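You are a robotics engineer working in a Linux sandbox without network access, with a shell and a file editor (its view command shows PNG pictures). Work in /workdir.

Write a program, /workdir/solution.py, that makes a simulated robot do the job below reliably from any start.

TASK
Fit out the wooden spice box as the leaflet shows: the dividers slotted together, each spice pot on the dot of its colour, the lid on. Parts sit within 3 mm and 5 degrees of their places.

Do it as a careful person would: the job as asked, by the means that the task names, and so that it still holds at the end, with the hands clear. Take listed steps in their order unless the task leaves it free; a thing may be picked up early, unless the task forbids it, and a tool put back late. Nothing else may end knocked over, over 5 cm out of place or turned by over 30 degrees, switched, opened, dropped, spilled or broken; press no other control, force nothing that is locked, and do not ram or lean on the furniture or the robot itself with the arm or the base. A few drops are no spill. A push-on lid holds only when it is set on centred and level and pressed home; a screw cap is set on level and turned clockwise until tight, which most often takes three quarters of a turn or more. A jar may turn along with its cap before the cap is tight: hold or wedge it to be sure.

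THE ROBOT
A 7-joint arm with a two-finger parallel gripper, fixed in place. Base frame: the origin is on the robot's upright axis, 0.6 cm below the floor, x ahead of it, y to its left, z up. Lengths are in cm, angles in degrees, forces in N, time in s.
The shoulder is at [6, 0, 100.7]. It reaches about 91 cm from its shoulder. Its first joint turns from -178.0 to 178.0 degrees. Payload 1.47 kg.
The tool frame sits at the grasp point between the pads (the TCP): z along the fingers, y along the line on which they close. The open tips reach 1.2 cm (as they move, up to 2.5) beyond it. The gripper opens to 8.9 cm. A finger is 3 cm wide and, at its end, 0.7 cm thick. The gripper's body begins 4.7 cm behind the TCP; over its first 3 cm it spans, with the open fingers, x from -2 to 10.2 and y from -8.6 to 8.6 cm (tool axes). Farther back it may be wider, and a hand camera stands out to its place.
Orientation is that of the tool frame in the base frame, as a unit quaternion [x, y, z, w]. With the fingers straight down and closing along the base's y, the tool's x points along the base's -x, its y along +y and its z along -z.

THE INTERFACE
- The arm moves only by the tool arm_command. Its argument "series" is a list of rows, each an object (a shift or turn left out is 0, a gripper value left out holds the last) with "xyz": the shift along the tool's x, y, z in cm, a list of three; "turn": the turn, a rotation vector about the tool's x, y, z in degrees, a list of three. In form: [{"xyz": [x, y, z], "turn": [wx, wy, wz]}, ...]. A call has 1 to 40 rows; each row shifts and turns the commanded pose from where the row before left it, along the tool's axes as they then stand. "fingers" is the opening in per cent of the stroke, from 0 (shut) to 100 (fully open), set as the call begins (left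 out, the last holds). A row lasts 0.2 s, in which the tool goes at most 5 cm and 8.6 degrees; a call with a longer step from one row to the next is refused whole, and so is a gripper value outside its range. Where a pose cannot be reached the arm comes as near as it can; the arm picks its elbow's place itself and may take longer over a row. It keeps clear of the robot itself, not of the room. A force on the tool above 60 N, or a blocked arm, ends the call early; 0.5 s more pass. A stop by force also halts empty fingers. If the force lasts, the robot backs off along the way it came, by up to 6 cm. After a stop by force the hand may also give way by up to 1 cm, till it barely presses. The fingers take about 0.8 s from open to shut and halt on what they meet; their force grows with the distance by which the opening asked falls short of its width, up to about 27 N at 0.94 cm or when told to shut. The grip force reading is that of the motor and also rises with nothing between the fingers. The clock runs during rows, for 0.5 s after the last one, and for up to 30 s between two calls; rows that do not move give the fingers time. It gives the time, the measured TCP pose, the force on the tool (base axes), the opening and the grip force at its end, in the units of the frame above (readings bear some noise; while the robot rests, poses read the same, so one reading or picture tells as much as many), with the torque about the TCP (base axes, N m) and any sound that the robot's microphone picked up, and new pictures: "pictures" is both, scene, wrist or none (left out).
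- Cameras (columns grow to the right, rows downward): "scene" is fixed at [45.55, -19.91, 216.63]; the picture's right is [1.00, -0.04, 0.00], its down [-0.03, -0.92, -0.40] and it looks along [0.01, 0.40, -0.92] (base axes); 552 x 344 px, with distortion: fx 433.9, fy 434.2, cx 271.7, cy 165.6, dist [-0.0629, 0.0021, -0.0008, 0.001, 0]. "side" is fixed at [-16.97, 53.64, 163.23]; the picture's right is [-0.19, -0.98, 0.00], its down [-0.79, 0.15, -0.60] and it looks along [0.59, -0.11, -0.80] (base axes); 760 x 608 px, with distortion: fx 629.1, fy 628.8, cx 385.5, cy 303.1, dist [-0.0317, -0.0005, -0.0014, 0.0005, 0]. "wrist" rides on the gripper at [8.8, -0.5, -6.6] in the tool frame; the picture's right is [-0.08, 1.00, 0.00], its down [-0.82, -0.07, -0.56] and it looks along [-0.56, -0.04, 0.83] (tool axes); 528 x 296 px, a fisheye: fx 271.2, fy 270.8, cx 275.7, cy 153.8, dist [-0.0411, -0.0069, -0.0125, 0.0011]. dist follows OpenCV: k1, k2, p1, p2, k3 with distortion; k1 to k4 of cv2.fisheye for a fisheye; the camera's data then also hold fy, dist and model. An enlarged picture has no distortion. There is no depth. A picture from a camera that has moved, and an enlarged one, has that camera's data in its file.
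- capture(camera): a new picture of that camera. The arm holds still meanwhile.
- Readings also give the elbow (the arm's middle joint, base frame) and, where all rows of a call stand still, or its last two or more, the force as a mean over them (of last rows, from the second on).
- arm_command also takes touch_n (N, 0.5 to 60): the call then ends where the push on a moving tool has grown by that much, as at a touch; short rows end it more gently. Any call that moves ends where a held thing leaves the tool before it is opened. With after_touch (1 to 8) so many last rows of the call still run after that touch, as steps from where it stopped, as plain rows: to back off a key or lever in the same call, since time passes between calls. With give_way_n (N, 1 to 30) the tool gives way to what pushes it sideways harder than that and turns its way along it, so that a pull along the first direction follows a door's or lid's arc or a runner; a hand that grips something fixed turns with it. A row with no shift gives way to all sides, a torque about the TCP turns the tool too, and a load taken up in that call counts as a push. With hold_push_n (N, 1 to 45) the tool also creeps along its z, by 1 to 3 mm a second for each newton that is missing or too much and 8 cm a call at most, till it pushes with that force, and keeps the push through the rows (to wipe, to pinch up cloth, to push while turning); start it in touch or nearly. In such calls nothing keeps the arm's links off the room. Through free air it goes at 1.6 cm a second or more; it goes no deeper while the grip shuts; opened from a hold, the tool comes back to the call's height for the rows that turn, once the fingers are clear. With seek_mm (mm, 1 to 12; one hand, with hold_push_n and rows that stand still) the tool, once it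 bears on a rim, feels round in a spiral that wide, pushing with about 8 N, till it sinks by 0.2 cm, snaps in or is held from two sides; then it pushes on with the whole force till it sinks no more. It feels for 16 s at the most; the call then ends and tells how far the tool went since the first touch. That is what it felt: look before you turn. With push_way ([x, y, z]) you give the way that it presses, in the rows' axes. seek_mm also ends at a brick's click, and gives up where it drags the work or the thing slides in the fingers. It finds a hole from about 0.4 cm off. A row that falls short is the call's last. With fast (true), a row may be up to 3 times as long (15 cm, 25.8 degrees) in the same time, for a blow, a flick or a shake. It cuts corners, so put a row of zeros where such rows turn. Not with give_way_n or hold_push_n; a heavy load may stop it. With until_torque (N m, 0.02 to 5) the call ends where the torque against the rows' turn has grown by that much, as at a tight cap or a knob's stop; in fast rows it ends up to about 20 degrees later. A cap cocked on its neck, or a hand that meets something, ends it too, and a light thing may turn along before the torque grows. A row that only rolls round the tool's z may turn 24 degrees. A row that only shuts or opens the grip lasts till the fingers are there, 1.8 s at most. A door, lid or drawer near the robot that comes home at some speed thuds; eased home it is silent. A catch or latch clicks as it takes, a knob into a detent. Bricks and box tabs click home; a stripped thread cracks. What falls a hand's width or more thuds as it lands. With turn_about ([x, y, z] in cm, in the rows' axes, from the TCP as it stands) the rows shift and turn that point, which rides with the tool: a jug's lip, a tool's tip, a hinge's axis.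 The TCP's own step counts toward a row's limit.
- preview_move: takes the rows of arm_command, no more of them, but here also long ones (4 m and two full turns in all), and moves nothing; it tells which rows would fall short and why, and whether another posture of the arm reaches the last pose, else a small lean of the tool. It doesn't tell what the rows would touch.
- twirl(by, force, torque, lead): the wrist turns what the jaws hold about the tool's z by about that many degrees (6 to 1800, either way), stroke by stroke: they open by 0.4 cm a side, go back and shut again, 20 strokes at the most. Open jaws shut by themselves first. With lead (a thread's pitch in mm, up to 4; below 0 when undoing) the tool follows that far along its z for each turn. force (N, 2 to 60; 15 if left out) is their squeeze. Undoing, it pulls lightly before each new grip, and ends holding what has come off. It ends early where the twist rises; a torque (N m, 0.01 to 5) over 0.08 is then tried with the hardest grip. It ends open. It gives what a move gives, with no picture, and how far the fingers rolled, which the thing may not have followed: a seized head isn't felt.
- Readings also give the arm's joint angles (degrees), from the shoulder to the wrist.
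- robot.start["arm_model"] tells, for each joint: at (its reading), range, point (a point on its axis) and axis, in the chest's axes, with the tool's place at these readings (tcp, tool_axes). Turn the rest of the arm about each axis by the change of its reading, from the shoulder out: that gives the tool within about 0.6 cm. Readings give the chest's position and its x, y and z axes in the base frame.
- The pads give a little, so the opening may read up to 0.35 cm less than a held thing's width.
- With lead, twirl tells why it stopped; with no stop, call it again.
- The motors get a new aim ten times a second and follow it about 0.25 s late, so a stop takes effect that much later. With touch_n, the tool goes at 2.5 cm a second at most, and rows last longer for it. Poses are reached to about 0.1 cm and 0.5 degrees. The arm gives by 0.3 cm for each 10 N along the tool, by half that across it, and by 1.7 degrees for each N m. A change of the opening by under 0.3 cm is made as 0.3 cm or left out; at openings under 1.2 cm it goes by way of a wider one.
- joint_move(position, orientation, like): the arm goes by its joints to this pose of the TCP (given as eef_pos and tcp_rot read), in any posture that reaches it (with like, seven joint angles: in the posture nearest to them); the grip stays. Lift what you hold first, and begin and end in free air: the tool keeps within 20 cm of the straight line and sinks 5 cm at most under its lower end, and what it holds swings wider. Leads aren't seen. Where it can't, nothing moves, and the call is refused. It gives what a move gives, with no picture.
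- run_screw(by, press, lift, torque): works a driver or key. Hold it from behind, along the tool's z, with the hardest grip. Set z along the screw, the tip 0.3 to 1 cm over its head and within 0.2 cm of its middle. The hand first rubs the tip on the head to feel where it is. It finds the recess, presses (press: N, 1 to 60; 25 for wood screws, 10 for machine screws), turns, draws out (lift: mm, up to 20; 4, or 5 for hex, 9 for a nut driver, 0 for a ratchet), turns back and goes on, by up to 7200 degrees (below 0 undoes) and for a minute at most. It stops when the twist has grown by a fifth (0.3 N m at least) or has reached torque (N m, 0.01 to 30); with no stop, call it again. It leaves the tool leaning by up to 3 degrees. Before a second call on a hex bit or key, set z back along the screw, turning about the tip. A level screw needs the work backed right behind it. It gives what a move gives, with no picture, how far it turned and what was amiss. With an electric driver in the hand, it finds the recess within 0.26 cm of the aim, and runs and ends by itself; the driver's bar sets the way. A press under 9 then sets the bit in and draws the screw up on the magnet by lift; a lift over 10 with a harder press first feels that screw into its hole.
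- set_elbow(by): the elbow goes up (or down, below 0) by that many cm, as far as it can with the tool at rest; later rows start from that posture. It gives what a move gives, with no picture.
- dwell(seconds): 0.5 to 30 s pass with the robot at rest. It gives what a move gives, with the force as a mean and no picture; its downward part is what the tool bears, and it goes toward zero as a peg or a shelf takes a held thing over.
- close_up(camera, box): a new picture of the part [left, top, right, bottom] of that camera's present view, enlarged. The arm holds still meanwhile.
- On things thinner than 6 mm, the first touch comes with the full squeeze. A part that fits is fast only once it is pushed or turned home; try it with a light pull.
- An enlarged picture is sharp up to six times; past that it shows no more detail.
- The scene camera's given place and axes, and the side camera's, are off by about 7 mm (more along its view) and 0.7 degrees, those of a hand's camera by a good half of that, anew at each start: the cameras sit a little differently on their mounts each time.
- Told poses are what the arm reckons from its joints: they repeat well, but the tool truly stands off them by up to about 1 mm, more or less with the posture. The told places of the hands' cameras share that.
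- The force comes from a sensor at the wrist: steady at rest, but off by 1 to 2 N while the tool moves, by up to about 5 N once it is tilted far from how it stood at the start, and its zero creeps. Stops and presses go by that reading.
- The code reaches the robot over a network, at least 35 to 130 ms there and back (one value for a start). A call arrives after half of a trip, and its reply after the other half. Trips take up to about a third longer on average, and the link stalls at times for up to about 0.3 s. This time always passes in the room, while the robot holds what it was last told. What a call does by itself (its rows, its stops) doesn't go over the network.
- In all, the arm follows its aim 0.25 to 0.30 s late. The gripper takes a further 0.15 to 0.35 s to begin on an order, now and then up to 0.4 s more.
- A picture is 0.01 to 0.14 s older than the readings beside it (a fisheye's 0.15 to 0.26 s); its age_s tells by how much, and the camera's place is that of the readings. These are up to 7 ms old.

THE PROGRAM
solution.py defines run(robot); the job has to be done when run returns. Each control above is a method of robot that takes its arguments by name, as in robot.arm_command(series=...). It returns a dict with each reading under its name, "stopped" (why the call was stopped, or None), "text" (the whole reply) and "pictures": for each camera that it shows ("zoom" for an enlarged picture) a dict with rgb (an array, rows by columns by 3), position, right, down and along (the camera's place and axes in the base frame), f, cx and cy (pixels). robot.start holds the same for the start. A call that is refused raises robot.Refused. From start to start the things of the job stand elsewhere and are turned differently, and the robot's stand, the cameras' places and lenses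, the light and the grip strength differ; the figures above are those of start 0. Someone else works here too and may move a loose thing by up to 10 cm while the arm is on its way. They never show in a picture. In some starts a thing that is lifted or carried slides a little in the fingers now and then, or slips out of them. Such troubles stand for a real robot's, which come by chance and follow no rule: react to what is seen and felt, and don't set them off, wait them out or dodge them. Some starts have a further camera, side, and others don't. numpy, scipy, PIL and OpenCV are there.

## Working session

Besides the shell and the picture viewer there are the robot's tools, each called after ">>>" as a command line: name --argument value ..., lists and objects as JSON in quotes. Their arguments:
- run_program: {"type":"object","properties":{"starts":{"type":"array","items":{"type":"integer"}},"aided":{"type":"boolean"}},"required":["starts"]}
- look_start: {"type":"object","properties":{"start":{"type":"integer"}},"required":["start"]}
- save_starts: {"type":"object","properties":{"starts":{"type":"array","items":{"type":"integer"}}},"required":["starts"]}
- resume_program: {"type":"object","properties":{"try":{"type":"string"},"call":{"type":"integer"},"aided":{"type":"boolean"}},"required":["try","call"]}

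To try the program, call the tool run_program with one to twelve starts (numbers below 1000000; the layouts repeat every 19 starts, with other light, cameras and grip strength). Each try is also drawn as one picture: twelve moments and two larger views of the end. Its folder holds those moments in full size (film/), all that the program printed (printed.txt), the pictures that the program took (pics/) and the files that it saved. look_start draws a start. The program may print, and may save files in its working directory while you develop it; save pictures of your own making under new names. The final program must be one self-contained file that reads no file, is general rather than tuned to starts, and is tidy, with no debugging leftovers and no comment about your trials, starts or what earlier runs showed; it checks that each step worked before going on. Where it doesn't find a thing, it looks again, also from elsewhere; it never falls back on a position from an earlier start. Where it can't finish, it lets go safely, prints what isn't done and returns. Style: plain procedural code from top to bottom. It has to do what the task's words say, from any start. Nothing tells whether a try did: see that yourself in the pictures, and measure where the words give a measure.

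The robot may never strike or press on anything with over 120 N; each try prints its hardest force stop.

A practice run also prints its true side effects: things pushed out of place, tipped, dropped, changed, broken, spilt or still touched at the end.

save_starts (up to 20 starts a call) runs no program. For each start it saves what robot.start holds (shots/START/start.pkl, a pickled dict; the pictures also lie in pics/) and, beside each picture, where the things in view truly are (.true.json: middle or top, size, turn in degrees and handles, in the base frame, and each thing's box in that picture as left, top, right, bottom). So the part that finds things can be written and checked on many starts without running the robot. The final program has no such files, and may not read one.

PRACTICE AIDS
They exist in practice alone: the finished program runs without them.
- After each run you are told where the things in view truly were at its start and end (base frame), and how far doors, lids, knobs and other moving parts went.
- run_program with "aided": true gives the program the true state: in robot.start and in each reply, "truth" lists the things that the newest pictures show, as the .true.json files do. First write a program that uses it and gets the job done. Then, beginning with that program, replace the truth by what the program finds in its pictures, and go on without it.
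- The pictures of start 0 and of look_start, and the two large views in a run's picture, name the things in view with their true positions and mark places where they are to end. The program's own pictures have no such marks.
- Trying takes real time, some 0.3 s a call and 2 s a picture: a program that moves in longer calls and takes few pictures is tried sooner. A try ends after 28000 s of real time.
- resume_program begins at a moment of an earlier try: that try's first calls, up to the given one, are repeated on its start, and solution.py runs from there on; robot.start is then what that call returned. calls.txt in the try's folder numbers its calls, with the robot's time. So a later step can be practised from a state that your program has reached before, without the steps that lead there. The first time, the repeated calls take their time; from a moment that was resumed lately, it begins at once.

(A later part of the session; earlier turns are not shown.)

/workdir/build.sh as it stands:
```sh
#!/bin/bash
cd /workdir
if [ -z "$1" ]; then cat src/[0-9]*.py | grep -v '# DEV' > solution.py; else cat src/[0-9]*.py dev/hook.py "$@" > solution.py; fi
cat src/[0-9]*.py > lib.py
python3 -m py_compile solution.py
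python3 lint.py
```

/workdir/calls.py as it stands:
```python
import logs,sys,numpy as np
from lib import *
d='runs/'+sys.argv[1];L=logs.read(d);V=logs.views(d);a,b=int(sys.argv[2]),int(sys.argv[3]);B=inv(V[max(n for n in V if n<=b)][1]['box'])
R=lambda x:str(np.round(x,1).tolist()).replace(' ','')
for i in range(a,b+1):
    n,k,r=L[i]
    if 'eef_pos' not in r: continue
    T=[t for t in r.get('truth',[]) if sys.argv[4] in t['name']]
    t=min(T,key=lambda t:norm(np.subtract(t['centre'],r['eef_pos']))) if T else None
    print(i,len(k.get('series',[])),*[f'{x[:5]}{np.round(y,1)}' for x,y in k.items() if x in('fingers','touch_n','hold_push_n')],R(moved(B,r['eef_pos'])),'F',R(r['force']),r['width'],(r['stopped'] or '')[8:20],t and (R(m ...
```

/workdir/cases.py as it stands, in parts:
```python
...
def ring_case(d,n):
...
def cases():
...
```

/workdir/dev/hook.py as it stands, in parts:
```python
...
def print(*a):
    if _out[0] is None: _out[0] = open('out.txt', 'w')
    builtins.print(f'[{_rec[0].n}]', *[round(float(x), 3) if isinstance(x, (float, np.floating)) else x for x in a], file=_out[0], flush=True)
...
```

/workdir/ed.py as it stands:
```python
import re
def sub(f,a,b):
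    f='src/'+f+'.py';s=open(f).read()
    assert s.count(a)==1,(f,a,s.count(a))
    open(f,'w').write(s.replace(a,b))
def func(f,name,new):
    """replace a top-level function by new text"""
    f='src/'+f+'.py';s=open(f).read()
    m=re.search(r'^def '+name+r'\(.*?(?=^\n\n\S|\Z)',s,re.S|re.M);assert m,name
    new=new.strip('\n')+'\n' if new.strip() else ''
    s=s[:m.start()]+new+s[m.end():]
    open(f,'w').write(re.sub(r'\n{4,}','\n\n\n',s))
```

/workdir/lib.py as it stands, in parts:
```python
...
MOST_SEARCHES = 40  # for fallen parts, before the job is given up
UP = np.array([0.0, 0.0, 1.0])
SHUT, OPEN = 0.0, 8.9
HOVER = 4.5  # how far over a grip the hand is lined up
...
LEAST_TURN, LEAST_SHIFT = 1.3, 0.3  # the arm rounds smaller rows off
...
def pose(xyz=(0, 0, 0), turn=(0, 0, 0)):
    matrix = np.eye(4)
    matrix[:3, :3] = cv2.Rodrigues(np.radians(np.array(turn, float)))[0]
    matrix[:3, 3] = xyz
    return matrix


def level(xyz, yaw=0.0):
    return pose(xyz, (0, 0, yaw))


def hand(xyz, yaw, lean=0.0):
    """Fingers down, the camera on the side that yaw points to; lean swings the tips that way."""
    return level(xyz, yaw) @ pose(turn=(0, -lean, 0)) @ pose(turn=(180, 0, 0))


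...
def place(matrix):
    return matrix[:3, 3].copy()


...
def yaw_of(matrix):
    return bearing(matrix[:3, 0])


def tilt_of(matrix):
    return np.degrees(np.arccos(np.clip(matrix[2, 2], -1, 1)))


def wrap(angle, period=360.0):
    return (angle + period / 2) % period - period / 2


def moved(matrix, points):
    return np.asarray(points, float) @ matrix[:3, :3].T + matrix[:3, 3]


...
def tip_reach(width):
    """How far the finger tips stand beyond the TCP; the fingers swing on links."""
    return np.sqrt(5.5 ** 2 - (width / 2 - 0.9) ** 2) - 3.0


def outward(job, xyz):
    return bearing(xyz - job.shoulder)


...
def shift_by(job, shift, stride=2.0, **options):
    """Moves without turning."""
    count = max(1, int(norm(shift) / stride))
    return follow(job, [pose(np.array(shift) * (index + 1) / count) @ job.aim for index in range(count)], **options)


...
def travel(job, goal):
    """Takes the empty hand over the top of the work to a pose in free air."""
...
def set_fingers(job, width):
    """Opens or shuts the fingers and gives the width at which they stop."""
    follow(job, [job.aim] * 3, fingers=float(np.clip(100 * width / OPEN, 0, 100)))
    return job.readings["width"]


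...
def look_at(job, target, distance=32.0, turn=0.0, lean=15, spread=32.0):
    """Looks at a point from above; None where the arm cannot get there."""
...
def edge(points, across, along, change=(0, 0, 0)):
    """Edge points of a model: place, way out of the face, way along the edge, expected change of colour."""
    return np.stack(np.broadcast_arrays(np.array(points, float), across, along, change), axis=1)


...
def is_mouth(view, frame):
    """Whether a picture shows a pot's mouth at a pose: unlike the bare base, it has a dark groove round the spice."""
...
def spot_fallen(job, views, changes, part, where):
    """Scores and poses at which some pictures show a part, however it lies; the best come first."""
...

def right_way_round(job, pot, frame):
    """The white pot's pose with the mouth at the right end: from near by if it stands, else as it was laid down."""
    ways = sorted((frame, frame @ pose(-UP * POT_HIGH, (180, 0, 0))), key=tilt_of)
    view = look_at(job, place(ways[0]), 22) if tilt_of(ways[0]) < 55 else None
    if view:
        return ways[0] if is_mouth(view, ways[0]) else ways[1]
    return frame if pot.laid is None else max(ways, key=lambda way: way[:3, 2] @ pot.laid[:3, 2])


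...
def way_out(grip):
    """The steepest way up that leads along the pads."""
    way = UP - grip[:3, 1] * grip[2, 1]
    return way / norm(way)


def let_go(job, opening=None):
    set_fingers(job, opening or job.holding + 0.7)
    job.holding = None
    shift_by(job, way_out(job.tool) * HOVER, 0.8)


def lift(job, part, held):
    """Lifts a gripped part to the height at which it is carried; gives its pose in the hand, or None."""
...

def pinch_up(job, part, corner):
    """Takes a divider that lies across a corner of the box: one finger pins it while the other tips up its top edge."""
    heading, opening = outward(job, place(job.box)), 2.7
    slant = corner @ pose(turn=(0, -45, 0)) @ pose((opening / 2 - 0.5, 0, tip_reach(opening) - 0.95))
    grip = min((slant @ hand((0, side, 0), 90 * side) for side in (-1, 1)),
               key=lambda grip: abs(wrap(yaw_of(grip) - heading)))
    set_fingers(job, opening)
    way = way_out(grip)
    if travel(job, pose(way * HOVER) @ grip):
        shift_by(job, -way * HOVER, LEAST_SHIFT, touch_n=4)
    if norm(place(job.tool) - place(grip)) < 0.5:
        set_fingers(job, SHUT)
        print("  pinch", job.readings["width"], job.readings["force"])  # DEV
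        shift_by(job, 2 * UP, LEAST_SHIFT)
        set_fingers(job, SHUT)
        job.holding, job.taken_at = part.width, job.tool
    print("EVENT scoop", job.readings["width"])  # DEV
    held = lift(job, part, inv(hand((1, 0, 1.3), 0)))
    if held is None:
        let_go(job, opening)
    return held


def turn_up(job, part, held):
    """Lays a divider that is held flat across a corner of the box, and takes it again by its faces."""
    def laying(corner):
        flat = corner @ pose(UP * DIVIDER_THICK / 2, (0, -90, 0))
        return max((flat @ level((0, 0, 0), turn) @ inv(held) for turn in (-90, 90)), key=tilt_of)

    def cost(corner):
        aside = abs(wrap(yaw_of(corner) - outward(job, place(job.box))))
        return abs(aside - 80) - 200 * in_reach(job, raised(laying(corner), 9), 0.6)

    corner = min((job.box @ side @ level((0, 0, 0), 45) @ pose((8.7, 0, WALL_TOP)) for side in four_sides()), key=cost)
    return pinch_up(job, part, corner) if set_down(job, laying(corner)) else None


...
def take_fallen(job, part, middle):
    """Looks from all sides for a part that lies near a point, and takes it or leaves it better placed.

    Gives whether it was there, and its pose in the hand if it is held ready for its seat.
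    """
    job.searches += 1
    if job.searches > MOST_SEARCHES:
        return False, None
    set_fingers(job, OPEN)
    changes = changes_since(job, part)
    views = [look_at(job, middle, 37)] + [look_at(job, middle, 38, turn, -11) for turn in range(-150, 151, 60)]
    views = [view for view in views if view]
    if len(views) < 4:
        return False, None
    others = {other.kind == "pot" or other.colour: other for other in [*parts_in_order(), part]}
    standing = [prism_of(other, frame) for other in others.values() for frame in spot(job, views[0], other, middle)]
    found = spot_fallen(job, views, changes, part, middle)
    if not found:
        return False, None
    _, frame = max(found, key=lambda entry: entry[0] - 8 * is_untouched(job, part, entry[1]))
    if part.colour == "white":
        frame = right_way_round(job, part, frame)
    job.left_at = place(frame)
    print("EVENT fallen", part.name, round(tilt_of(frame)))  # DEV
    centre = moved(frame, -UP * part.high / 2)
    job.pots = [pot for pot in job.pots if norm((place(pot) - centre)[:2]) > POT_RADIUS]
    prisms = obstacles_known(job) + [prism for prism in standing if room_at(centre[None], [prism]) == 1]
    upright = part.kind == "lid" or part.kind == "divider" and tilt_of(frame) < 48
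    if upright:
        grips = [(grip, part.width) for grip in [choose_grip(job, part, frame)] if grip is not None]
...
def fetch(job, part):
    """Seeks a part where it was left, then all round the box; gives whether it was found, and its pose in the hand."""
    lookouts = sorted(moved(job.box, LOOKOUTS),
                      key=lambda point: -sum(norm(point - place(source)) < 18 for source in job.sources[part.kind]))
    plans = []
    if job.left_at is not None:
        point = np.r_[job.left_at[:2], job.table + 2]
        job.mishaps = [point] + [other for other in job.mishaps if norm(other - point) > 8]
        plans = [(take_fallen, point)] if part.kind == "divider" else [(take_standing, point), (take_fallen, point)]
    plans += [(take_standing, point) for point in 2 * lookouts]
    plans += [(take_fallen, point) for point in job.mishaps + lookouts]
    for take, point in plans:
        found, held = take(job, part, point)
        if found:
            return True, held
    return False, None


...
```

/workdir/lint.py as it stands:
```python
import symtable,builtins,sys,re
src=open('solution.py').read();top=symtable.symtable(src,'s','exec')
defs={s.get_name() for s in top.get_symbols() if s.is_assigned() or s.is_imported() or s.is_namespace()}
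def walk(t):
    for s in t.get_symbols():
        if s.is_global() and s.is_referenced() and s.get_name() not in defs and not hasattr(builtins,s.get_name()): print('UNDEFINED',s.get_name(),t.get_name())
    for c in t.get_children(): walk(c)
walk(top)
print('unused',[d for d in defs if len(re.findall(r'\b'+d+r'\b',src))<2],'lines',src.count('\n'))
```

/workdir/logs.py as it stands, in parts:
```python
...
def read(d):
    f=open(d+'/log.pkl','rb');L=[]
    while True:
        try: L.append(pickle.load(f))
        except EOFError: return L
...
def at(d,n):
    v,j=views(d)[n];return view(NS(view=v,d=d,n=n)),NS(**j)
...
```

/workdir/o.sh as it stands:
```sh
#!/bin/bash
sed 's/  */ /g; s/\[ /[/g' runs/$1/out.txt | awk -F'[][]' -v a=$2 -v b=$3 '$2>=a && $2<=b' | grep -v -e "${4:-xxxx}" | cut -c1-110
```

```bash
cd /workdir; python3 calls.py 024_start3004 307 313 'dark d'; python3 calls.py 024_start3006 259 264 'dark d';  python3 calls.py 024_start3003 501 505 'dark d'; ./o.sh 024_start3004 309 313;  grep -h "out of reach" runs/024_start300[2346]/out.txt | cut -c1-130 | sed -n '1p;3p;12p;31p;35p'; python3 calls.py 024_start3007 198 211 'dark d'
```

```text
307 5 [-11.1,3.4,10.1] F [0.2,-0.4,-0.1] 3.67  ('[-7.3,7.2,3.4]', 90, -177.0)
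308 3 finge30.3 [-11.1,3.4,10.1] F [0.2,-0.3,-0.1] 2.68  ('[-7.3,7.2,3.4]', 90, -177.0)
309 2 [-11.1,3.3,14.2] F [-0.1,-0.1,-0.4] 2.68  ('[-7.3,7.2,3.4]', 90, -177.0)
310 11 [-2.9,4.2,14.2] F [0.8,1.6,-1.1] 2.68  ('[-7.3,7.2,3.4]', 90, -177.0)
311 6 [-2.8,4.3,8.1] F [0.7,1.2,-1.3] 2.68  ('[-7.3,7.2,3.4]', 90, -177.0)
312 15 touch4 [-4.3,5.8,6.0] F [0.7,1.5,-0.5] 2.68 in row 12: t ('[-7.3,7.2,3.4]', 90, -177.0)
313 3 finge30.3 [-4.3,5.7,6.0] F [0.7,1.4,-0.6] 2.68  ('[-7.3,7.2,3.4]', 90, -177.0)
259 3 finge30.3 [-7.2,7.2,10.1] F [0.6,-0.2,0.1] 2.67  ('[-7.3,7.3,3.4]', 90, 179.0)
260 2 [-7.2,7.1,14.1] F [0.5,0.0,-0.3] 2.67  ('[-7.3,7.3,3.4]', 90, 179.0)
261 11 [-2.9,4.3,14.2] F [1.0,0.4,-1.1] 2.67  ('[-7.3,7.3,3.4]', 90, 179.0)
262 6 [-2.9,4.3,8.1] F [0.8,0.2,-1.1] 2.67  ('[-7.3,7.3,3.4]', 90, 179.0)
263 15 touch4 [-4.3,5.9,6.0] F [0.5,0.3,-0.1] 2.67 in row 12: t ('[-7.3,7.3,3.4]', 90, 179.0)
264 3 finge30.3 [-4.3,5.8,6.0] F [1.8,1.1,1.2] 2.67  ('[-7.3,7.3,3.4]', 90, 179.0)
501 2 [1.3,-13.1,14.1] F [-0.1,-0.2,-0.1] 2.68  ('[7.2,-6.9,3.4]', 90, -171.0)
502 11 [4.3,-2.9,14.2] F [-1.0,0.6,-0.1] 2.68  ('[7.2,-6.9,3.4]', 90, -171.0)
503 6 [4.3,-2.8,8.1] F [-1.1,0.6,-0.2] 2.68  ('[7.2,-6.9,3.4]', 90, -171.0)
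504 15 touch4 [5.8,-4.3,6.1] F [-0.5,0.3,1.3] 2.68 in row 12: t ('[7.2,-6.9,3.4]', 90, -171.0)
505 3 finge30.3 [5.8,-4.3,6.1] F [-0.5,0.3,1.4] 2.68  ('[7.2,-6.9,3.4]', 90, -171.0)
[312] EVENT scoop 2.68
[171]   !! ['out of reach, approached as far as the arm can: row 6 (row 6: the arm is stretched; short by 0.1 cm and 3.0 degrees)'
[57]   !! ['out of reach, approached as far as the arm can: row 7 (row 7: the arm is stretched; short by 0.8 cm and 6.0 degrees)']
[594]   !! ['out of reach, approached as far as the arm can: row 4 (row 4: the arm is stretched; short by 1.6 cm and 0.0 degrees)'
[952]   !! ['out of reach, approached as far as the arm can: row 2 (row 2: the arm is stretched; short by 0.8 cm and 0.0 degrees)'
[369]   !! ['out of reach, approached as far as the arm can: row 6 (row 6: the arm is stretched; short by 0.4 cm and 3.0 degrees)'
198 24 [13.8,-17.0,14.2] F [-0.1,0.1,0.3] 3.91  ('[13.2,-11.4,-0.5]', 90, -140.0)
199 7 [13.8,-17.0,5.8] F [0.0,0.1,0.4] 3.91  ('[13.2,-11.4,-0.5]', 90, -140.0)
200 5 [13.8,-17.0,5.8] F [-0.1,0.1,0.3] 3.91  ('[13.2,-11.4,-0.5]', 90, -140.0)
201 15 touch3.5 [13.4,-16.9,2.5] F [-0.5,0.4,1.9] 3.91 in row 14: t ('[13.2,-11.4,-0.5]', 90, -140.0)
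202 3 finge43.9 [13.4,-17.0,2.5] F [-0.4,0.4,1.5] 3.91  ('[13.2,-11.4,-0.5]', 90, -140.0)
203 5 [13.9,-16.9,6.9] F [-0.1,-0.1,0.5] 3.91  ('[13.2,-11.4,-0.5]', 90, -140.0)
204 3 finge43.8 [13.9,-16.9,6.9] F [-0.1,-0.1,0.4] 3.91  ('[13.2,-11.4,-0.5]', 90, -140.0)
205 4 [13.9,-16.9,14.2] F [-0.2,0.2,0.1] 3.91  ('[13.2,-11.4,-0.5]', 90, -140.0)
206 32 [14.0,-16.9,14.2] F [0.0,0.0,0.3] 3.91  ('[13.2,-11.4,-0.5]', 90, -140.0)
207 7 [13.8,-16.9,5.9] F [-0.1,0.0,0.6] 3.91  ('[13.2,-11.4,-0.5]', 90, -140.0)
208 5 [13.9,-17.0,5.8] F [-0.2,0.1,0.3] 3.91  ('[13.2,-11.4,-0.5]', 90, -140.0)
209 15 touch3.5 [13.5,-16.9,2.5] F [-0.2,0.4,1.2] 3.91 in row 14: t ('[13.2,-11.4,-0.5]', 90, -140.0)
210 3 finge43.9 [13.4,-16.9,2.5] F [0.0,-0.1,0.5] 3.91  ('[13.2,-11.4,-0.5]', 90, -140.0)
211 5 [14.0,-16.9,7.0] F [0.1,0.1,0.1] 3.91  ('[13.2,-11.4,-0.5]', 90, -140.0)
```

```bash
cd /workdir; cat > /tmp/e.py <<'EOF'
from ed import *
func('60_recover','pinch_up','''
def pinch_pose(job, corner):
    """The slanted hand, with one finger under the edge of a divider that lies across a corner of the box."""
    slant = corner @ pose(turn=(0, -45, 0)) @ pose((PINCH / 2 - 0.5, 0, tip_reach(PINCH) - 0.95))
    return min((slant @ hand((0, 0, 0), turn) for turn in (-90, 90)),
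               key=lambda grip: abs(wrap(yaw_of(grip) - outward(job, place(job.box)))))


def pinch_up(job, part, grip):
    """Takes a lying divider by its faces: one finger pins it while the other tips up its top edge."""
    set_fingers(job, PINCH)
    way = way_out(grip)
    if travel(job, pose(way * HOVER) @ grip):
        shift_by(job, -way * HOVER, LEAST_SHIFT, touch_n=4)
    if norm(place(job.tool) - place(grip)) < 0.5:
        set_fingers(job, SHUT)
        shift_by(job, 2 * UP, LEAST_SHIFT)
        set_fingers(job, SHUT)
        job.holding, job.taken_at = part.width, job.tool
    print("EVENT scoop", job.readings["width"])  # DEV
    held = lift(job, part, inv(hand((1, 0, 1.3), 0)))
    if held is None:
        let_go(job, PINCH)
    return held
''')
sub('60_recover','flat = corner @ pose(UP','flat = pose(-pinch_pose(job, corner)[:3, 0]) @ corner @ pose(UP')
sub('60_recover','return pinch_up(job, part, corner) if','return pinch_up(job, part, pinch_pose(job, corner)) if')
sub('10_base','SHUT, OPEN = 0.0, 8.9','SHUT, PINCH, OPEN = 0.0, 2.7, 8.9  # gaps between the fingers')
func('45_fallen','right_way_round','''
def right_way_round(job, part, frame):
    """Settles which end of a fallen part is its top, where the two look alike.

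    A divider doesn't land on its head. The white pot is looked at from near by, or taken to lie as it was laid down.
    """
    ways = sorted((frame, frame @ pose(-UP * part.high, (180, 0, 0))), key=tilt_of)
    if part.colour != "white":
        return ways[0] if part.kind == "divider" and tilt_of(ways[0]) < 55 else frame
    view = look_at(job, place(ways[0]), 22) if tilt_of(ways[0]) < 55 else None
    if view:
        return ways[0] if is_mouth(view, ways[0]) else ways[1]
    return frame if part.laid is None else max(ways, key=lambda way: way[:3, 2] @ part.laid[:3, 2])
''')
sub('60_recover','''    if part.colour == "white":
        frame = right_way_round''','''    frame = right_way_round''')
sub('60_recover','''    if job.searches > MOST_SEARCHES:
        return False, None
''','')
sub('80_begin','''    for take, point in plans:
''','''    for take, point in plans:
        if job.searches >= MOST_SEARCHES:
            break
''')
EOF
PYTHONPATH=. python3 /tmp/e.py; ./build.sh; for n in 148 204 249 302; do python3 calls.py 024_start3003 $((n-1)) $n 'pale d'; done; python3 logs.py 024_start3003 50 130 188 233
```

```text
unused ['run'] lines 1547
147 14 touch3.5 [21.5,-10.9,7.4] F [-0.3,-0.1,-0.6] 2.21  ('[20.9,-11.4,2.2]', 6, 124.0)
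148 3 finge0.0 [21.5,-10.9,7.4] F [-0.4,0.0,-0.8] 0.0  ('[20.9,-11.4,2.2]', 6, 124.0)
203 7 [22.3,-6.9,6.7] F [-1.2,0.8,-0.7] 2.16  ('[21.3,-10.4,2.0]', 41, 121.0)
204 5 [22.4,-6.9,6.7] F [-1.3,0.8,-0.5] 2.16  ('[21.3,-10.4,2.0]', 41, 121.0)
248 7 [22.3,-6.9,6.7] F [-1.3,0.9,-0.7] 2.16  ('[21.3,-10.4,2.0]', 41, 121.0)
249 5 [22.3,-6.9,6.7] F [-1.3,0.8,-0.7] 2.16  ('[21.3,-10.4,2.0]', 41, 121.0)
301 5 [22.4,-6.8,6.6] F [-1.3,1.1,-0.5] 2.16  ('[21.2,-10.7,1.9]', 47, 121.0)
302 15 touch3.5 [22.0,-8.0,5.5] F [-1.6,1.3,0.0] 2.16 in row 8: th ('[21.2,-11.2,1.0]', 90, 126.0)
```

View /workdir/pics/m.png

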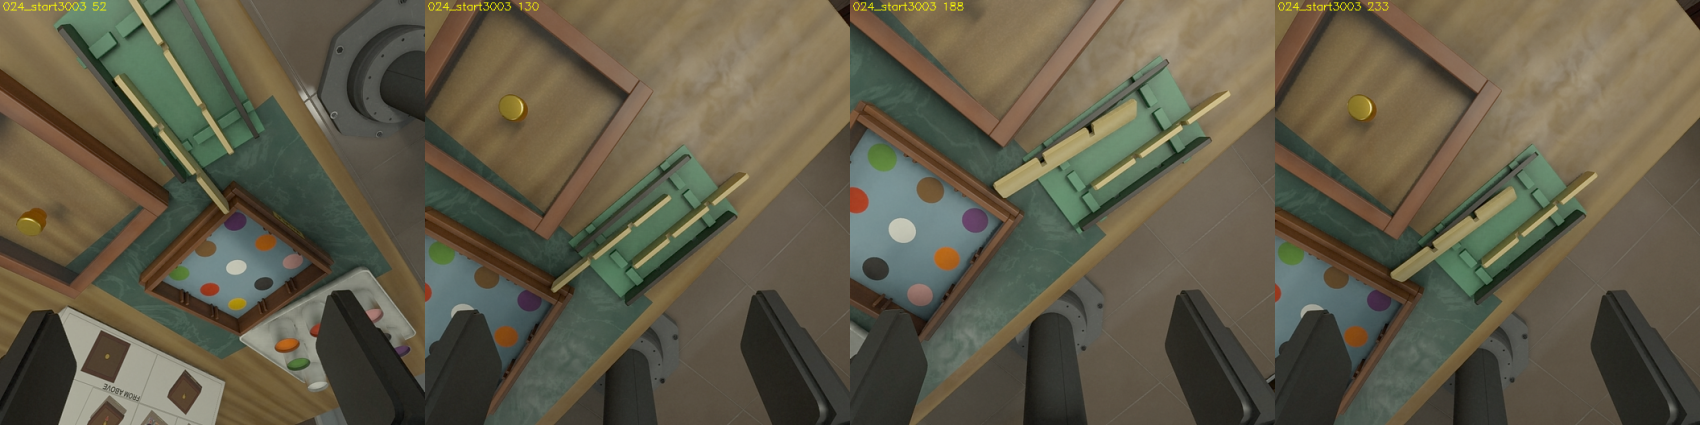

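```bash
cd /workdir; cat > t16.py <<'EOF'
"""python3 t16.py RUN N.. : replay spot_fallen whose last view is call N (no change maps)"""
from t11 import *
import sys,lib,cases,io,contextlib
def case(d,n):
    name,where,ns=cases.ring_case(d,n);L=logs.read(d)
    vs=[logs.at(d,k)[0] for k in ns];job=logs.at(d,ns[-1])[1];part=[p for p in P if p.name==name][0]
    T={tuple(np.round(t['centre'])):t for k in ns for t in L[k][2]['truth'] if part.kind in t['name'] and part.colour in t['name']}
    return vs,job,part,where,list(T.values())
if __name__=='__main__':
  for a in sys.argv[1:]:
    if not a.isdigit(): d='runs/'+a;continue
    vs,job,part,where,T=case(d,int(a))
    with contextlib.redirect_stdout(io.StringIO()): F=spot_fallen(job,vs,[],part,where)
    print(a,len(vs),[t['tilt'] for t in T],end=' ')
    for s,f in F[:4]:
        c=moved(f,-UP*part.high/2);t=min(T,key=lambda t:norm(c-t['centre']))
        print(f'| {s:.1f} t{tilt_of(f):.0f}/{t["tilt"]}',np.round(level((0,0,0),-t['yaw'])[:3,:3]@(c-t['centre']),1).tolist(),end='')
    print()
EOF
time python3 t16.py 024_start3003 62 87 115 142 168 200 024_start3002 60 024_start3005 197 024_start3006 60; grep -h "  fallen" runs/024_start3003/out.txt | head -6
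```

```text
62 7 [0, 6] | 17.2 t6/6 [-0.0, 0.0, 0.2]| 17.2 t1/0 [-0.0, -0.0, 0.1]
87 5 [0, 6] | 20.3 t6/6 [-0.1, -0.0, 0.0]| 19.2 t4/0 [0.2, 0.2, 0.2]| 13.3 t169/6 [-0.6, -0.0, 2.3]
115 7 [0, 6] | 17.4 t6/6 [-0.1, 0.1, 0.1]
142 5 [0, 6] | 19.0 t7/6 [-0.1, 0.2, 0.1]| 15.0 t13/0 [0.0, 0.3, 0.3]| 14.6 t19/6 [0.3, -0.2, 2.8]| 13.4 t162/6 [0.6, 0.5, -2.1]
168 5 [0, 6] | 18.8 t8/6 [0.1, 0.2, 0.2]| 15.7 t0/0 [-0.0, -0.0, 0.2]| 14.8 t171/6 [-0.1, -0.0, 2.1]| 13.6 t29/6 [2.6, 0.5, -1.7]
200 7 [0, 41] | 26.1 t39/41 [-0.1, 0.1, 0.1]
60 7 [0, 13] | 23.4 t13/13 [-0.0, -0.1, 0.1]| 15.3 t180/13 [-4.8, 10.1, -2.0]| 14.2 t157/13 [0.5, -0.5, -1.9]
197 7 [0, 7] | 16.8 t8/7 [0.0, -0.0, -0.0]| 13.6 t87/0 [-0.0, 1.2, 1.2]
60 7 [61, 0] | 27.0 t59/61 [0.1, -0.0, 0.1]| 13.1 t141/61 [0.5, 0.6, -2.1]
[62]   fallen 22.2/3.1/1.0t6 18.0/2.7/0.3t180 16.3/0.5/1.0t164 16.2/1.7/1.0t176
[87]   fallen 25.2/4.8/1.0t7 21.7/4.5/0.5t4 18.5/3.3/1.0t152 18.4/4.6/0.8t6
[115]   fallen 22.0/2.9/1.0t6 16.7/5.5/1.0t159 16.5/0.5/1.0t165 16.3/2.0/1.0t171
[142]   fallen 24.1/5.5/1.0t8 19.6/5.8/1.0t15 17.9/4.1/0.6t167 17.7/3.4/1.0t169
[168]   fallen 24.1/5.6/1.0t8 18.7/4.0/1.0t144 18.3/4.2/0.7t13 17.7/4.4/1.0t22
[200]   fallen 30.9/8.8/1.0t40 14.3/1.6/1.0t2 14.3/4.5/1.0t164 13.9/4.5/1.0t77
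real	2m26.171s
user	2m25.472s
sys	0m0.795s
```

```bash
cd /workdir; cat > /tmp/e.py <<'EOF'
from ed import *
func('60_recover','is_untouched','''
def is_untouched(job, part, frame):
    """Whether a pose is that of a divider's twin, which still stands in its slot of the rest."""
    if part.kind != "divider" or abs(tilt_of(frame) - 90) < 72:
        return False
    half = UP * part.high / 2
    offsets = [np.abs(moved(inv(source) @ frame, -half) + half) for source in job.sources["divider"]]
    return any(x < 1.5 and z < 0.6 for x, _, z in offsets) and all(norm(offset) > 2 for offset in offsets)
''')
EOF
PYTHONPATH=. python3 /tmp/e.py; ./build.sh dev/div.py
```

```text
unused ['_views'] lines 1657
```

>>> run_program --starts '[3003,3004,3006,3008,3009,3010]' --aided true

```text
start 3003: the program ran to its end; ended at 708 s after 335 calls; force stops 0; side effects: none; picture: runs/025_start3003/film.png
truly, at the start (base frame, cm): wooden spice box middle [62.0, 21.6, 76.5], turned -37.0 degrees; pale divider middle [71.2, -7.3, 76.6], turned 127.0 degrees; dark divider middle [68.5, -9.3, 76.6], turned 127.0 degrees; pale divider middle [74.0, -5.3, 76.6], turned 127.0 degrees; dark divider middle [76.7, -3.2, 76.6], turned 127.0 degrees; yellow spice pot middle [39.4, 38.9, 77.2], turned -175.0 degrees; red spice pot middle [45.1, 33.5, 77.2], turned 61.0 degrees; green spice pot middle [46.8, 45.2, 77.2], turned 26.0 degrees; black spice pot middle [32.4, 37.4, 77.2], turned -8.0 degrees; white spice pot middle [39.8, 55.0, 77.2], turned -96.0 degrees; brown spice pot middle [33.4, 44.6, 77.2], turned 98.0 degrees; pink spice pot middle [37.2, 30.2, 77.2], turned 136.0 degrees; orange spice pot middle [50.7, 38.3, 77.2], turned -29.0 degrees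; purple spice pot middle [26.1, 42.1, 77.2], turned -151.0 degrees; spice box lid middle [88.9, 9.3, 77.8], turned -40.0 degrees; white parts tray middle [39.6, 41.3, 75.2], turned -46.0 degrees
truly, at the end (base frame, cm): wooden spice box middle [62.1, 21.6, 76.5], turned -37.0 degrees; pale divider middle [64.2, 24.3, 76.8], turned -37.0 degrees; dark divider middle [64.8, 19.6, 76.8], turned 53.0 degrees; pale divider middle [60.1, 18.9, 76.8], turned 143.0 degrees; dark divider middle [59.5, 23.6, 76.8], turned -127.0 degrees; yellow spice pot middle [39.4, 38.9, 77.2], turned -175.0 degrees; red spice pot middle [45.1, 33.5, 77.2], turned 61.0 degrees; green spice pot middle [46.8, 45.2, 77.2], turned 26.0 degrees; black spice pot middle [32.4, 37.4, 77.2], turned -8.0 degrees; white spice pot middle [39.8, 55.0, 77.2], turned -96.0 degrees; brown spice pot middle [33.4, 44.6, 77.2], turned 98.0 degrees; pink spice pot middle [37.2, 30.2, 77.2], turned 136.0 degrees; orange spice pot middle [50.7, 38.3, 77.2], turned -29.0 degrees; purple spice pot middle [26.1, 42.1, 77.2], turned -151.0 degrees; spice box lid middle [88.9, 9.3, 77.8], turned -40.0 degrees; white parts tray middle [39.6, 41.3, 75.2], turned -46.0 degrees

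start 3004: the program ran to its end; ended at 725 s after 321 calls; force stops 0; side effects: none; picture: runs/025_start3004/film.png
truly, at the start (base frame, cm): wooden spice box middle [56.6, 19.5, 77.0], turned -42.0 degrees; pale divider middle [69.4, -11.8, 77.1], turned 139.0 degrees; dark divider middle [67.2, -14.4, 77.1], turned 139.0 degrees; pale divider middle [71.6, -9.3, 77.1], turned 139.0 degrees; dark divider middle [73.9, -6.7, 77.1], turned 139.0 degrees; yellow spice pot middle [19.7, 32.6, 77.6], turned 48.0 degrees; red spice pot middle [34.9, 43.1, 77.6], turned 65.0 degrees; green spice pot middle [33.0, 24.5, 77.6], turned 148.0 degrees; black spice pot middle [27.0, 30.8, 77.6], turned -42.0 degrees; white spice pot middle [42.3, 37.6, 77.6], turned 106.0 degrees; brown spice pot middle [35.7, 30.7, 77.6], turned -3.0 degrees; pink spice pot middle [32.0, 35.5, 77.6], turned 156.0 degrees; orange spice pot middle [28.1, 44.2, 77.6], turned 90.0 degrees; purple spice pot middle [23.4, 37.6, 77.6], turned 62.0 degrees; spice box lid middle [86.0, 8.9, 78.2], turned -27.0 degrees; white parts tray middle [30.5, 35.7, 75.7], turned -33.0 degrees
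truly, at the end (base frame, cm): wooden spice box middle [56.6, 19.5, 77.0], turned -42.0 degrees; pale divider middle [54.4, 17.0, 77.3], turned 138.0 degrees; dark divider middle [54.2, 21.7, 77.3], turned 48.0 degrees; pale divider middle [58.9, 22.0, 77.3], turned 138.0 degrees; dark divider middle [59.2, 17.2, 77.3], turned 48.0 degrees; yellow spice pot middle [19.7, 32.6, 77.6], turned 48.0 degrees; red spice pot middle [34.9, 43.1, 77.6], turned 65.0 degrees; green spice pot middle [33.0, 24.5, 77.6], turned 148.0 degrees; black spice pot middle [27.0, 30.8, 77.6], turned -42.0 degrees; white spice pot middle [42.3, 37.6, 77.6], turned 106.0 degrees; brown spice pot middle [35.7, 30.7, 77.6], turned -3.0 degrees; pink spice pot middle [32.0, 35.5, 77.6], turned 156.0 degrees; orange spice pot middle [28.1, 44.2, 77.6], turned 90.0 degrees; purple spice pot middle [23.4, 37.6, 77.6], turned 62.0 degrees; spice box lid middle [86.0, 8.9, 78.2], turned -27.0 degrees; white parts tray middle [30.5, 35.7, 75.7], turned -33.0 degrees

start 3006: the program ran to its end; ended at 453 s after 230 calls; force stops 0; side effects: none; picture: runs/025_start3006/film.png
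truly, at the start (base frame, cm): wooden spice box middle [57.2, 19.9, 75.5], turned -46.0 degrees; pale divider middle [71.5, -8.1, 75.6], turned 143.0 degrees; dark divider middle [69.4, -10.8, 75.6], turned 143.0 degrees; pale divider middle [73.6, -5.4, 75.6], turned 143.0 degrees; dark divider middle [67.4, -13.5, 75.6], turned 143.0 degrees; yellow spice pot middle [22.2, 44.2, 76.1], turned -37.0 degrees; red spice pot middle [25.6, 30.0, 76.1], turned -96.0 degrees; green spice pot middle [17.5, 37.1, 76.1], turned 18.0 degrees; black spice pot middle [41.7, 39.2, 76.1], turned 26.0 degrees; white spice pot middle [31.3, 36.4, 76.1], turned -126.0 degrees; brown spice pot middle [36.7, 32.5, 76.1], turned -109.0 degrees; pink spice pot middle [35.5, 42.8, 76.1], turned -180.0 degrees; orange spice pot middle [31.8, 28.5, 76.1], turned -96.0 degrees; purple spice pot middle [30.9, 48.9, 76.1], turned 42.0 degrees; spice box lid middle [82.2, 9.3, 76.8], turned -40.0 degrees; white parts tray middle [30.3, 38.0, 74.2], turned -33.0 degrees
truly, at the end (base frame, cm): wooden spice box middle [57.2, 19.9, 75.5], turned -46.0 degrees; pale divider middle [59.6, 22.2, 75.8], turned 133.0 degrees; dark divider middle [59.5, 17.4, 75.8], turned -136.0 degrees; pale divider middle [54.7, 17.6, 75.8], turned 133.0 degrees; dark divider middle [54.9, 22.3, 75.8], turned -136.0 degrees; yellow spice pot middle [22.2, 44.2, 76.1], turned -37.0 degrees; red spice pot middle [25.6, 30.0, 76.1], turned -96.0 degrees; green spice pot middle [17.5, 37.1, 76.1], turned 18.0 degrees; black spice pot middle [41.7, 39.2, 76.1], turned 26.0 degrees; white spice pot middle [31.3, 36.4, 76.1], turned -126.0 degrees; brown spice pot middle [36.7, 32.5, 76.1], turned -109.0 degrees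; pink spice pot middle [35.5, 42.8, 76.1], turned -180.0 degrees; orange spice pot middle [31.8, 28.5, 76.1], turned -96.0 degrees; purple spice pot middle [30.9, 48.9, 76.1], turned 42.0 degrees; spice box lid middle [82.2, 9.3, 76.8], turned -40.0 degrees; white parts tray middle [30.3, 38.0, 74.2], turned -33.0 degrees

start 3008: the program ran to its end; ended at 543 s after 252 calls; force stops 0; side effects: none; picture: runs/025_start3008/film.png
truly, at the start (base frame, cm): wooden spice box middle [55.3, 21.9, 76.9], turned -49.0 degrees; pale divider middle [60.5, -12.4, 77.0], turned 129.0 degrees; dark divider middle [65.8, -8.1, 77.0], turned 129.0 degrees; pale divider middle [68.4, -6.0, 77.0], turned 129.0 degrees; dark divider middle [63.1, -10.2, 77.0], turned 129.0 degrees; yellow spice pot middle [37.5, 45.3, 77.5], turned 153.0 degrees; red spice pot middle [20.5, 43.2, 77.5], turned -12.0 degrees; green spice pot middle [38.1, 36.1, 77.5], turned -108.0 degrees; black spice pot middle [29.4, 29.5, 77.5], turned 130.0 degrees; white spice pot middle [44.4, 40.4, 77.5], turned -63.0 degrees; brown spice pot middle [25.7, 36.1, 77.5], turned -42.0 degrees; pink spice pot middle [34.7, 52.0, 77.5], turned 39.0 degrees; orange spice pot middle [31.9, 40.3, 77.5], turned 26.0 degrees; purple spice pot middle [27.3, 48.1, 77.5], turned 130.0 degrees; spice box lid middle [83.5, 4.6, 78.1], turned -37.0 degrees; white parts tray middle [32.9, 40.5, 75.5], turned -51.0 degrees
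truly, at the end (base frame, cm): wooden spice box middle [55.3, 21.9, 76.9], turned -49.0 degrees; pale divider middle [52.8, 19.7, 77.2], turned -50.0 degrees; dark divider middle [57.6, 19.3, 77.2], turned -139.0 degrees; pale divider middle [57.9, 24.0, 77.2], turned 130.0 degrees; dark divider middle [53.2, 24.4, 77.2], turned -139.0 degrees; yellow spice pot middle [37.5, 45.3, 77.5], turned 153.0 degrees; red spice pot middle [20.5, 43.2, 77.5], turned -12.0 degrees; green spice pot middle [38.1, 36.1, 77.5], turned -108.0 degrees; black spice pot middle [29.4, 29.5, 77.5], turned 130.0 degrees; white spice pot middle [44.4, 40.4, 77.5], turned -63.0 degrees; brown spice pot middle [25.7, 36.1, 77.5], turned -42.0 degrees; pink spice pot middle [34.7, 52.0, 77.5], turned 39.0 degrees; orange spice pot middle [31.9, 40.3, 77.5], turned 26.0 degrees; purple spice pot middle [27.3, 48.1, 77.5], turned 130.0 degrees; spice box lid middle [83.5, 4.6, 78.1], turned -37.0 degrees; white parts tray middle [32.9, 40.5, 75.5], turned -51.0 degrees

start 3009: the program ran to its end; ended at 478 s after 237 calls; force stops 0; side effects: none; picture: runs/025_start3009/film.png
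truly, at the start (base frame, cm): wooden spice box middle [64.7, 24.5, 76.6], turned -51.0 degrees; pale divider middle [68.0, -6.0, 76.7], turned 121.0 degrees; dark divider middle [73.9, -2.6, 76.7], turned -59.0 degrees; pale divider middle [71.0, -4.3, 76.7], turned -59.0 degrees; dark divider middle [76.8, -0.8, 76.7], turned 121.0 degrees; yellow spice pot middle [32.5, 45.3, 77.3], turned -76.0 degrees; red spice pot middle [45.4, 56.7, 77.3], turned 145.0 degrees; green spice pot middle [39.1, 41.4, 77.3], turned 30.0 degrees; black spice pot middle [38.6, 54.8, 77.3], turned -164.0 degrees; white spice pot middle [45.4, 46.4, 77.3], turned 90.0 degrees; brown spice pot middle [55.2, 44.6, 77.3], turned 176.0 degrees; pink spice pot middle [50.5, 52.9, 77.3], turned 19.0 degrees; orange spice pot middle [48.3, 39.1, 77.3], turned -118.0 degrees; purple spice pot middle [43.6, 34.1, 77.3], turned -98.0 degrees; spice box lid middle [92.5, 9.1, 77.9], turned -69.0 degrees
truly, at the end (base frame, cm): wooden spice box middle [64.7, 24.5, 76.6], turned -51.0 degrees; pale divider middle [67.3, 26.6, 76.9], turned 129.0 degrees; dark divider middle [62.6, 27.1, 76.9], turned -141.0 degrees; pale divider middle [62.1, 22.4, 76.9], turned -51.0 degrees; dark divider middle [66.9, 21.9, 76.9], turned -140.0 degrees; yellow spice pot middle [32.5, 45.3, 77.3], turned -76.0 degrees; red spice pot middle [45.4, 56.7, 77.3], turned 145.0 degrees; green spice pot middle [39.1, 41.4, 77.3], turned 30.0 degrees; black spice pot middle [38.6, 54.8, 77.3], turned -164.0 degrees; white spice pot middle [45.4, 46.4, 77.3], turned 90.0 degrees; brown spice pot middle [55.2, 44.6, 77.3], turned 176.0 degrees; pink spice pot middle [50.5, 52.9, 77.3], turned 19.0 degrees; orange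 spice pot middle [48.3, 39.1, 77.3], turned -118.0 degrees; purple spice pot middle [43.6, 34.1, 77.3], turned -98.0 degrees; spice box lid middle [92.5, 9.1, 77.9], turned -69.0 degrees; divider rest middle [72.4, -3.1, 75.4], turned -59.0 degrees

start 3010: the program ran to its end; ended at 256 s after 146 calls; force stops 0; side effects: none; picture: runs/025_start3010/film.png
truly, at the start (base frame, cm): wooden spice box middle [63.5, 24.6, 75.6], turned -48.0 degrees; pale divider middle [71.8, -11.2, 75.7], turned 128.0 degrees; dark divider middle [74.5, -9.1, 75.7], turned 128.0 degrees; pale divider middle [77.1, -7.0, 75.7], turned 128.0 degrees; dark divider middle [79.8, -4.9, 75.7], turned 128.0 degrees; yellow spice pot middle [54.5, 45.5, 76.2], turned 51.0 degrees; red spice pot middle [42.5, 57.6, 76.2], turned 155.0 degrees; green spice pot middle [41.4, 31.8, 76.2], turned 174.0 degrees; black spice pot middle [42.4, 43.6, 76.2], turned 83.0 degrees; white spice pot middle [48.9, 51.7, 76.2], turned -17.0 degrees; brown spice pot middle [31.8, 42.8, 76.2], turned 40.0 degrees; pink spice pot middle [37.7, 48.0, 76.2], turned 143.0 degrees; orange spice pot middle [46.8, 38.4, 76.2], turned 71.0 degrees; purple spice pot middle [38.0, 37.3, 76.2], turned -30.0 degrees; spice box lid middle [89.4, 9.6, 76.8], turned -48.0 degrees
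truly, at the end (base frame, cm): wooden spice box middle [63.5, 24.6, 75.6], turned -48.0 degrees; pale divider middle [61.1, 22.4, 75.9], turned 132.0 degrees; dark divider middle [61.3, 27.1, 75.9], turned -138.0 degrees; pale divider middle [66.0, 26.9, 75.9], turned 132.0 degrees; dark divider middle [65.8, 22.2, 75.9], turned -138.0 degrees; yellow spice pot middle [54.5, 45.5, 76.2], turned 51.0 degrees; red spice pot middle [42.5, 57.6, 76.2], turned 155.0 degrees; green spice pot middle [41.4, 31.8, 76.2], turned 174.0 degrees; black spice pot middle [42.4, 43.6, 76.2], turned 83.0 degrees; white spice pot middle [48.9, 51.7, 76.2], turned -17.0 degrees; brown spice pot middle [31.8, 42.8, 76.2], turned 40.0 degrees; pink spice pot middle [37.7, 48.0, 76.2], turned 143.0 degrees; orange spice pot middle [46.8, 38.4, 76.2], turned 71.0 degrees; purple spice pot middle [38.0, 37.3, 76.2], turned -30.0 degrees; spice box lid middle [89.4, 9.6, 76.8], turned -48.0 degrees; white parts tray middle [43.0, 44.5, 74.3], turned -48.0 degrees
```

```bash
cd /workdir; ./build.sh; python3 score.py 025 | sed "s/ divider//g; s/'//g"
```

```text
unused ['run'] lines 1550
025_start3003 {divider: 0.1, pot: 47.85, lid: 29.57} reach 2 [INJ pale [17.8,-10.4,3.3]t90@37, fallen back pale 92@60, scoop 0.6@82, INJ pale [12.5,-8.2,4.3]t10@117, block front pale@124:2.839, rubbed front pale 2.819@126, block front pale@136:2.899, rubbed front pale 2.859@138, put back front pale@139, fallen front pale 3@164, INJ dark [-3.5,-3.4,3.8]t7@208, fallen left dark 7@230, INJ dark [5.1,-6.6,3.4]t90@270, fallen right dark 84@292, scoop 0.6@315] [335] Not in place: yellow pot, red pot, green pot
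025_start3004 {divider: 0.12, pot: 43.55, lid: 31.34} reach 0 [INJ pale [6.0,-3.0,2.5]t90@37, fallen back pale 94@60, scoop 0.6@82, INJ pale [-3.6,-3.4,3.3]t12@117, fallen front pale 12@139, INJ dark [-1.5,-4.7,3.3]t90@183, fallen left dark 82@205, scoop 0.6@227, INJ dark [15.4,-7.2,-0.6]t90@260, fallen right dark 85@282, scoop 0.6@305] [321] Not in place: yellow pot, red pot, green pot
025_start3006 {divider: 0.09, pot: 52.16, lid: 27.25} reach 0 [INJ pale [14.4,-2.7,3.4]t18@37, fallen back pale 18@60, INJ dark [23.0,-11.6,1.0]t85@170, fallen right dark 85@192, scoop 0.59@214] [230] Not in place: yellow pot, red pot, green pot
025_start3008 {divider: 0.14, pot: 44.86, lid: 33.17} reach 0 [INJ pale [17.2,-3.7,3.0]t15@37, fallen back pale 15@59, INJ pale [10.6,-8.1,3.5]t90@99, fallen front pale 92@122, scoop 0.59@145, INJ dark [4.3,-3.7,4.6]t1@206, fallen right dark 1@228] [252] Not in place: yellow pot, red pot, green pot
025_start3009 {divider: 0.07, pot: 39.3, lid: 31.86} reach 2 [INJ dark [-2.5,-3.1,3.3]t90@93, fallen left dark 85@115, scoop 0.59@138, INJ dark [16.1,-6.3,0.0]t84@173, fallen right dark 89@195, scoop 0.65@217] [237] Not in place: yellow pot, red pot, green pot
025_start3010 {divider: 0.14, pot: 42.95, lid: 30.02} reach 0 [] [146] Not in place: yellow pot, red pot, green pot
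```

```bash
cd /workdir && ./build.sh && wc -l solution.py && grep -n "DEV" solution.py | head; awk 'length>120' solution.py | wc -l; python3 -c "import ast;ast.parse(open('solution.py').read())"; ls; cat score.py
```

```text
unused ['run'] lines 1550
1550 solution.py
6
__pycache__
blk.py
build.sh
cal0.npy
cal0.py
calls.py
cam.py
cases.pkl
cases.py
cols_011.pkl
dev
ed.py
found.pkl
geo.py
kin.py
lib.py
lint.py
logs.py
mont.py
moves.py
o.sh
pics
raw.py
res.py
runs
score.py
shots
slides.py
solution.py
src
start0
summ.py
t1.py
t10.py
t11.py
t12.py
t13.py
t14.py
t15.py
t16.py
t2.py
t3.py
t4.py
t5.py
t6.py
t7.py
t8.py
t9.py
v1.py
import sys,glob,re,numpy as np,logs
from lib import *
for d in sorted(sum([glob.glob(f'runs/{a}_*') for a in sys.argv[1:]],[]),key=lambda d:(d[:8],int(d.split('start')[1]))):
    L=logs.read(d);T=[r['truth'] for _,_,r in L if r.get('truth') and any('wooden' in t['name'] for t in r['truth'])]
    o=open(d+'/out.txt').read();w={}
    if T:
        T=T[-1];b=[t for t in T if 'wooden' in t['name']][0];B=level(np.subtract(b['centre'],(0,0,1.2)),yaw_of(logs.views(d)[max(logs.views(d))][1]['box']))
        for p in parts_in_order():
            c=moved(B@p.seat,(0,0,{'pot':-2.2,'divider':-1.5,'lid':-.35}[p.kind]))
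            e=min([norm(c-t['centre']) for t in T if p.kind in t['name'] and (p.colour in t['name'] or p.kind=='lid')]+[99]);w[p.kind]=round(float(max(w.get(p.kind,0),e)),2)
    ev=[];part=''
    for l in o.split('\n'):
        n=l[1:l.find(']')]
        if 'PART' in l: part=' '.join(l.split()[2:-2])
        if 'left the tool' in l or 'DROP' in l and not any(part+'@' in e and 'drop' in e for e in ev): ev.append(f'drop {part}@{n}')
        if '  down ' in l and float(l.split()[2])>1.3: ev.append(f'block {part}@{n}:{l.split()[2]}')
        if 'REFUSED' in l: ev.append('refused@'+n)
        if 'EVENT' in l: ev.append(l.split('EVENT')[1].strip()+'@'+n)
    print(d[5:],w,'reach',o.count('out of reach'),ev,o.strip().split('\n')[-1][:50])
```

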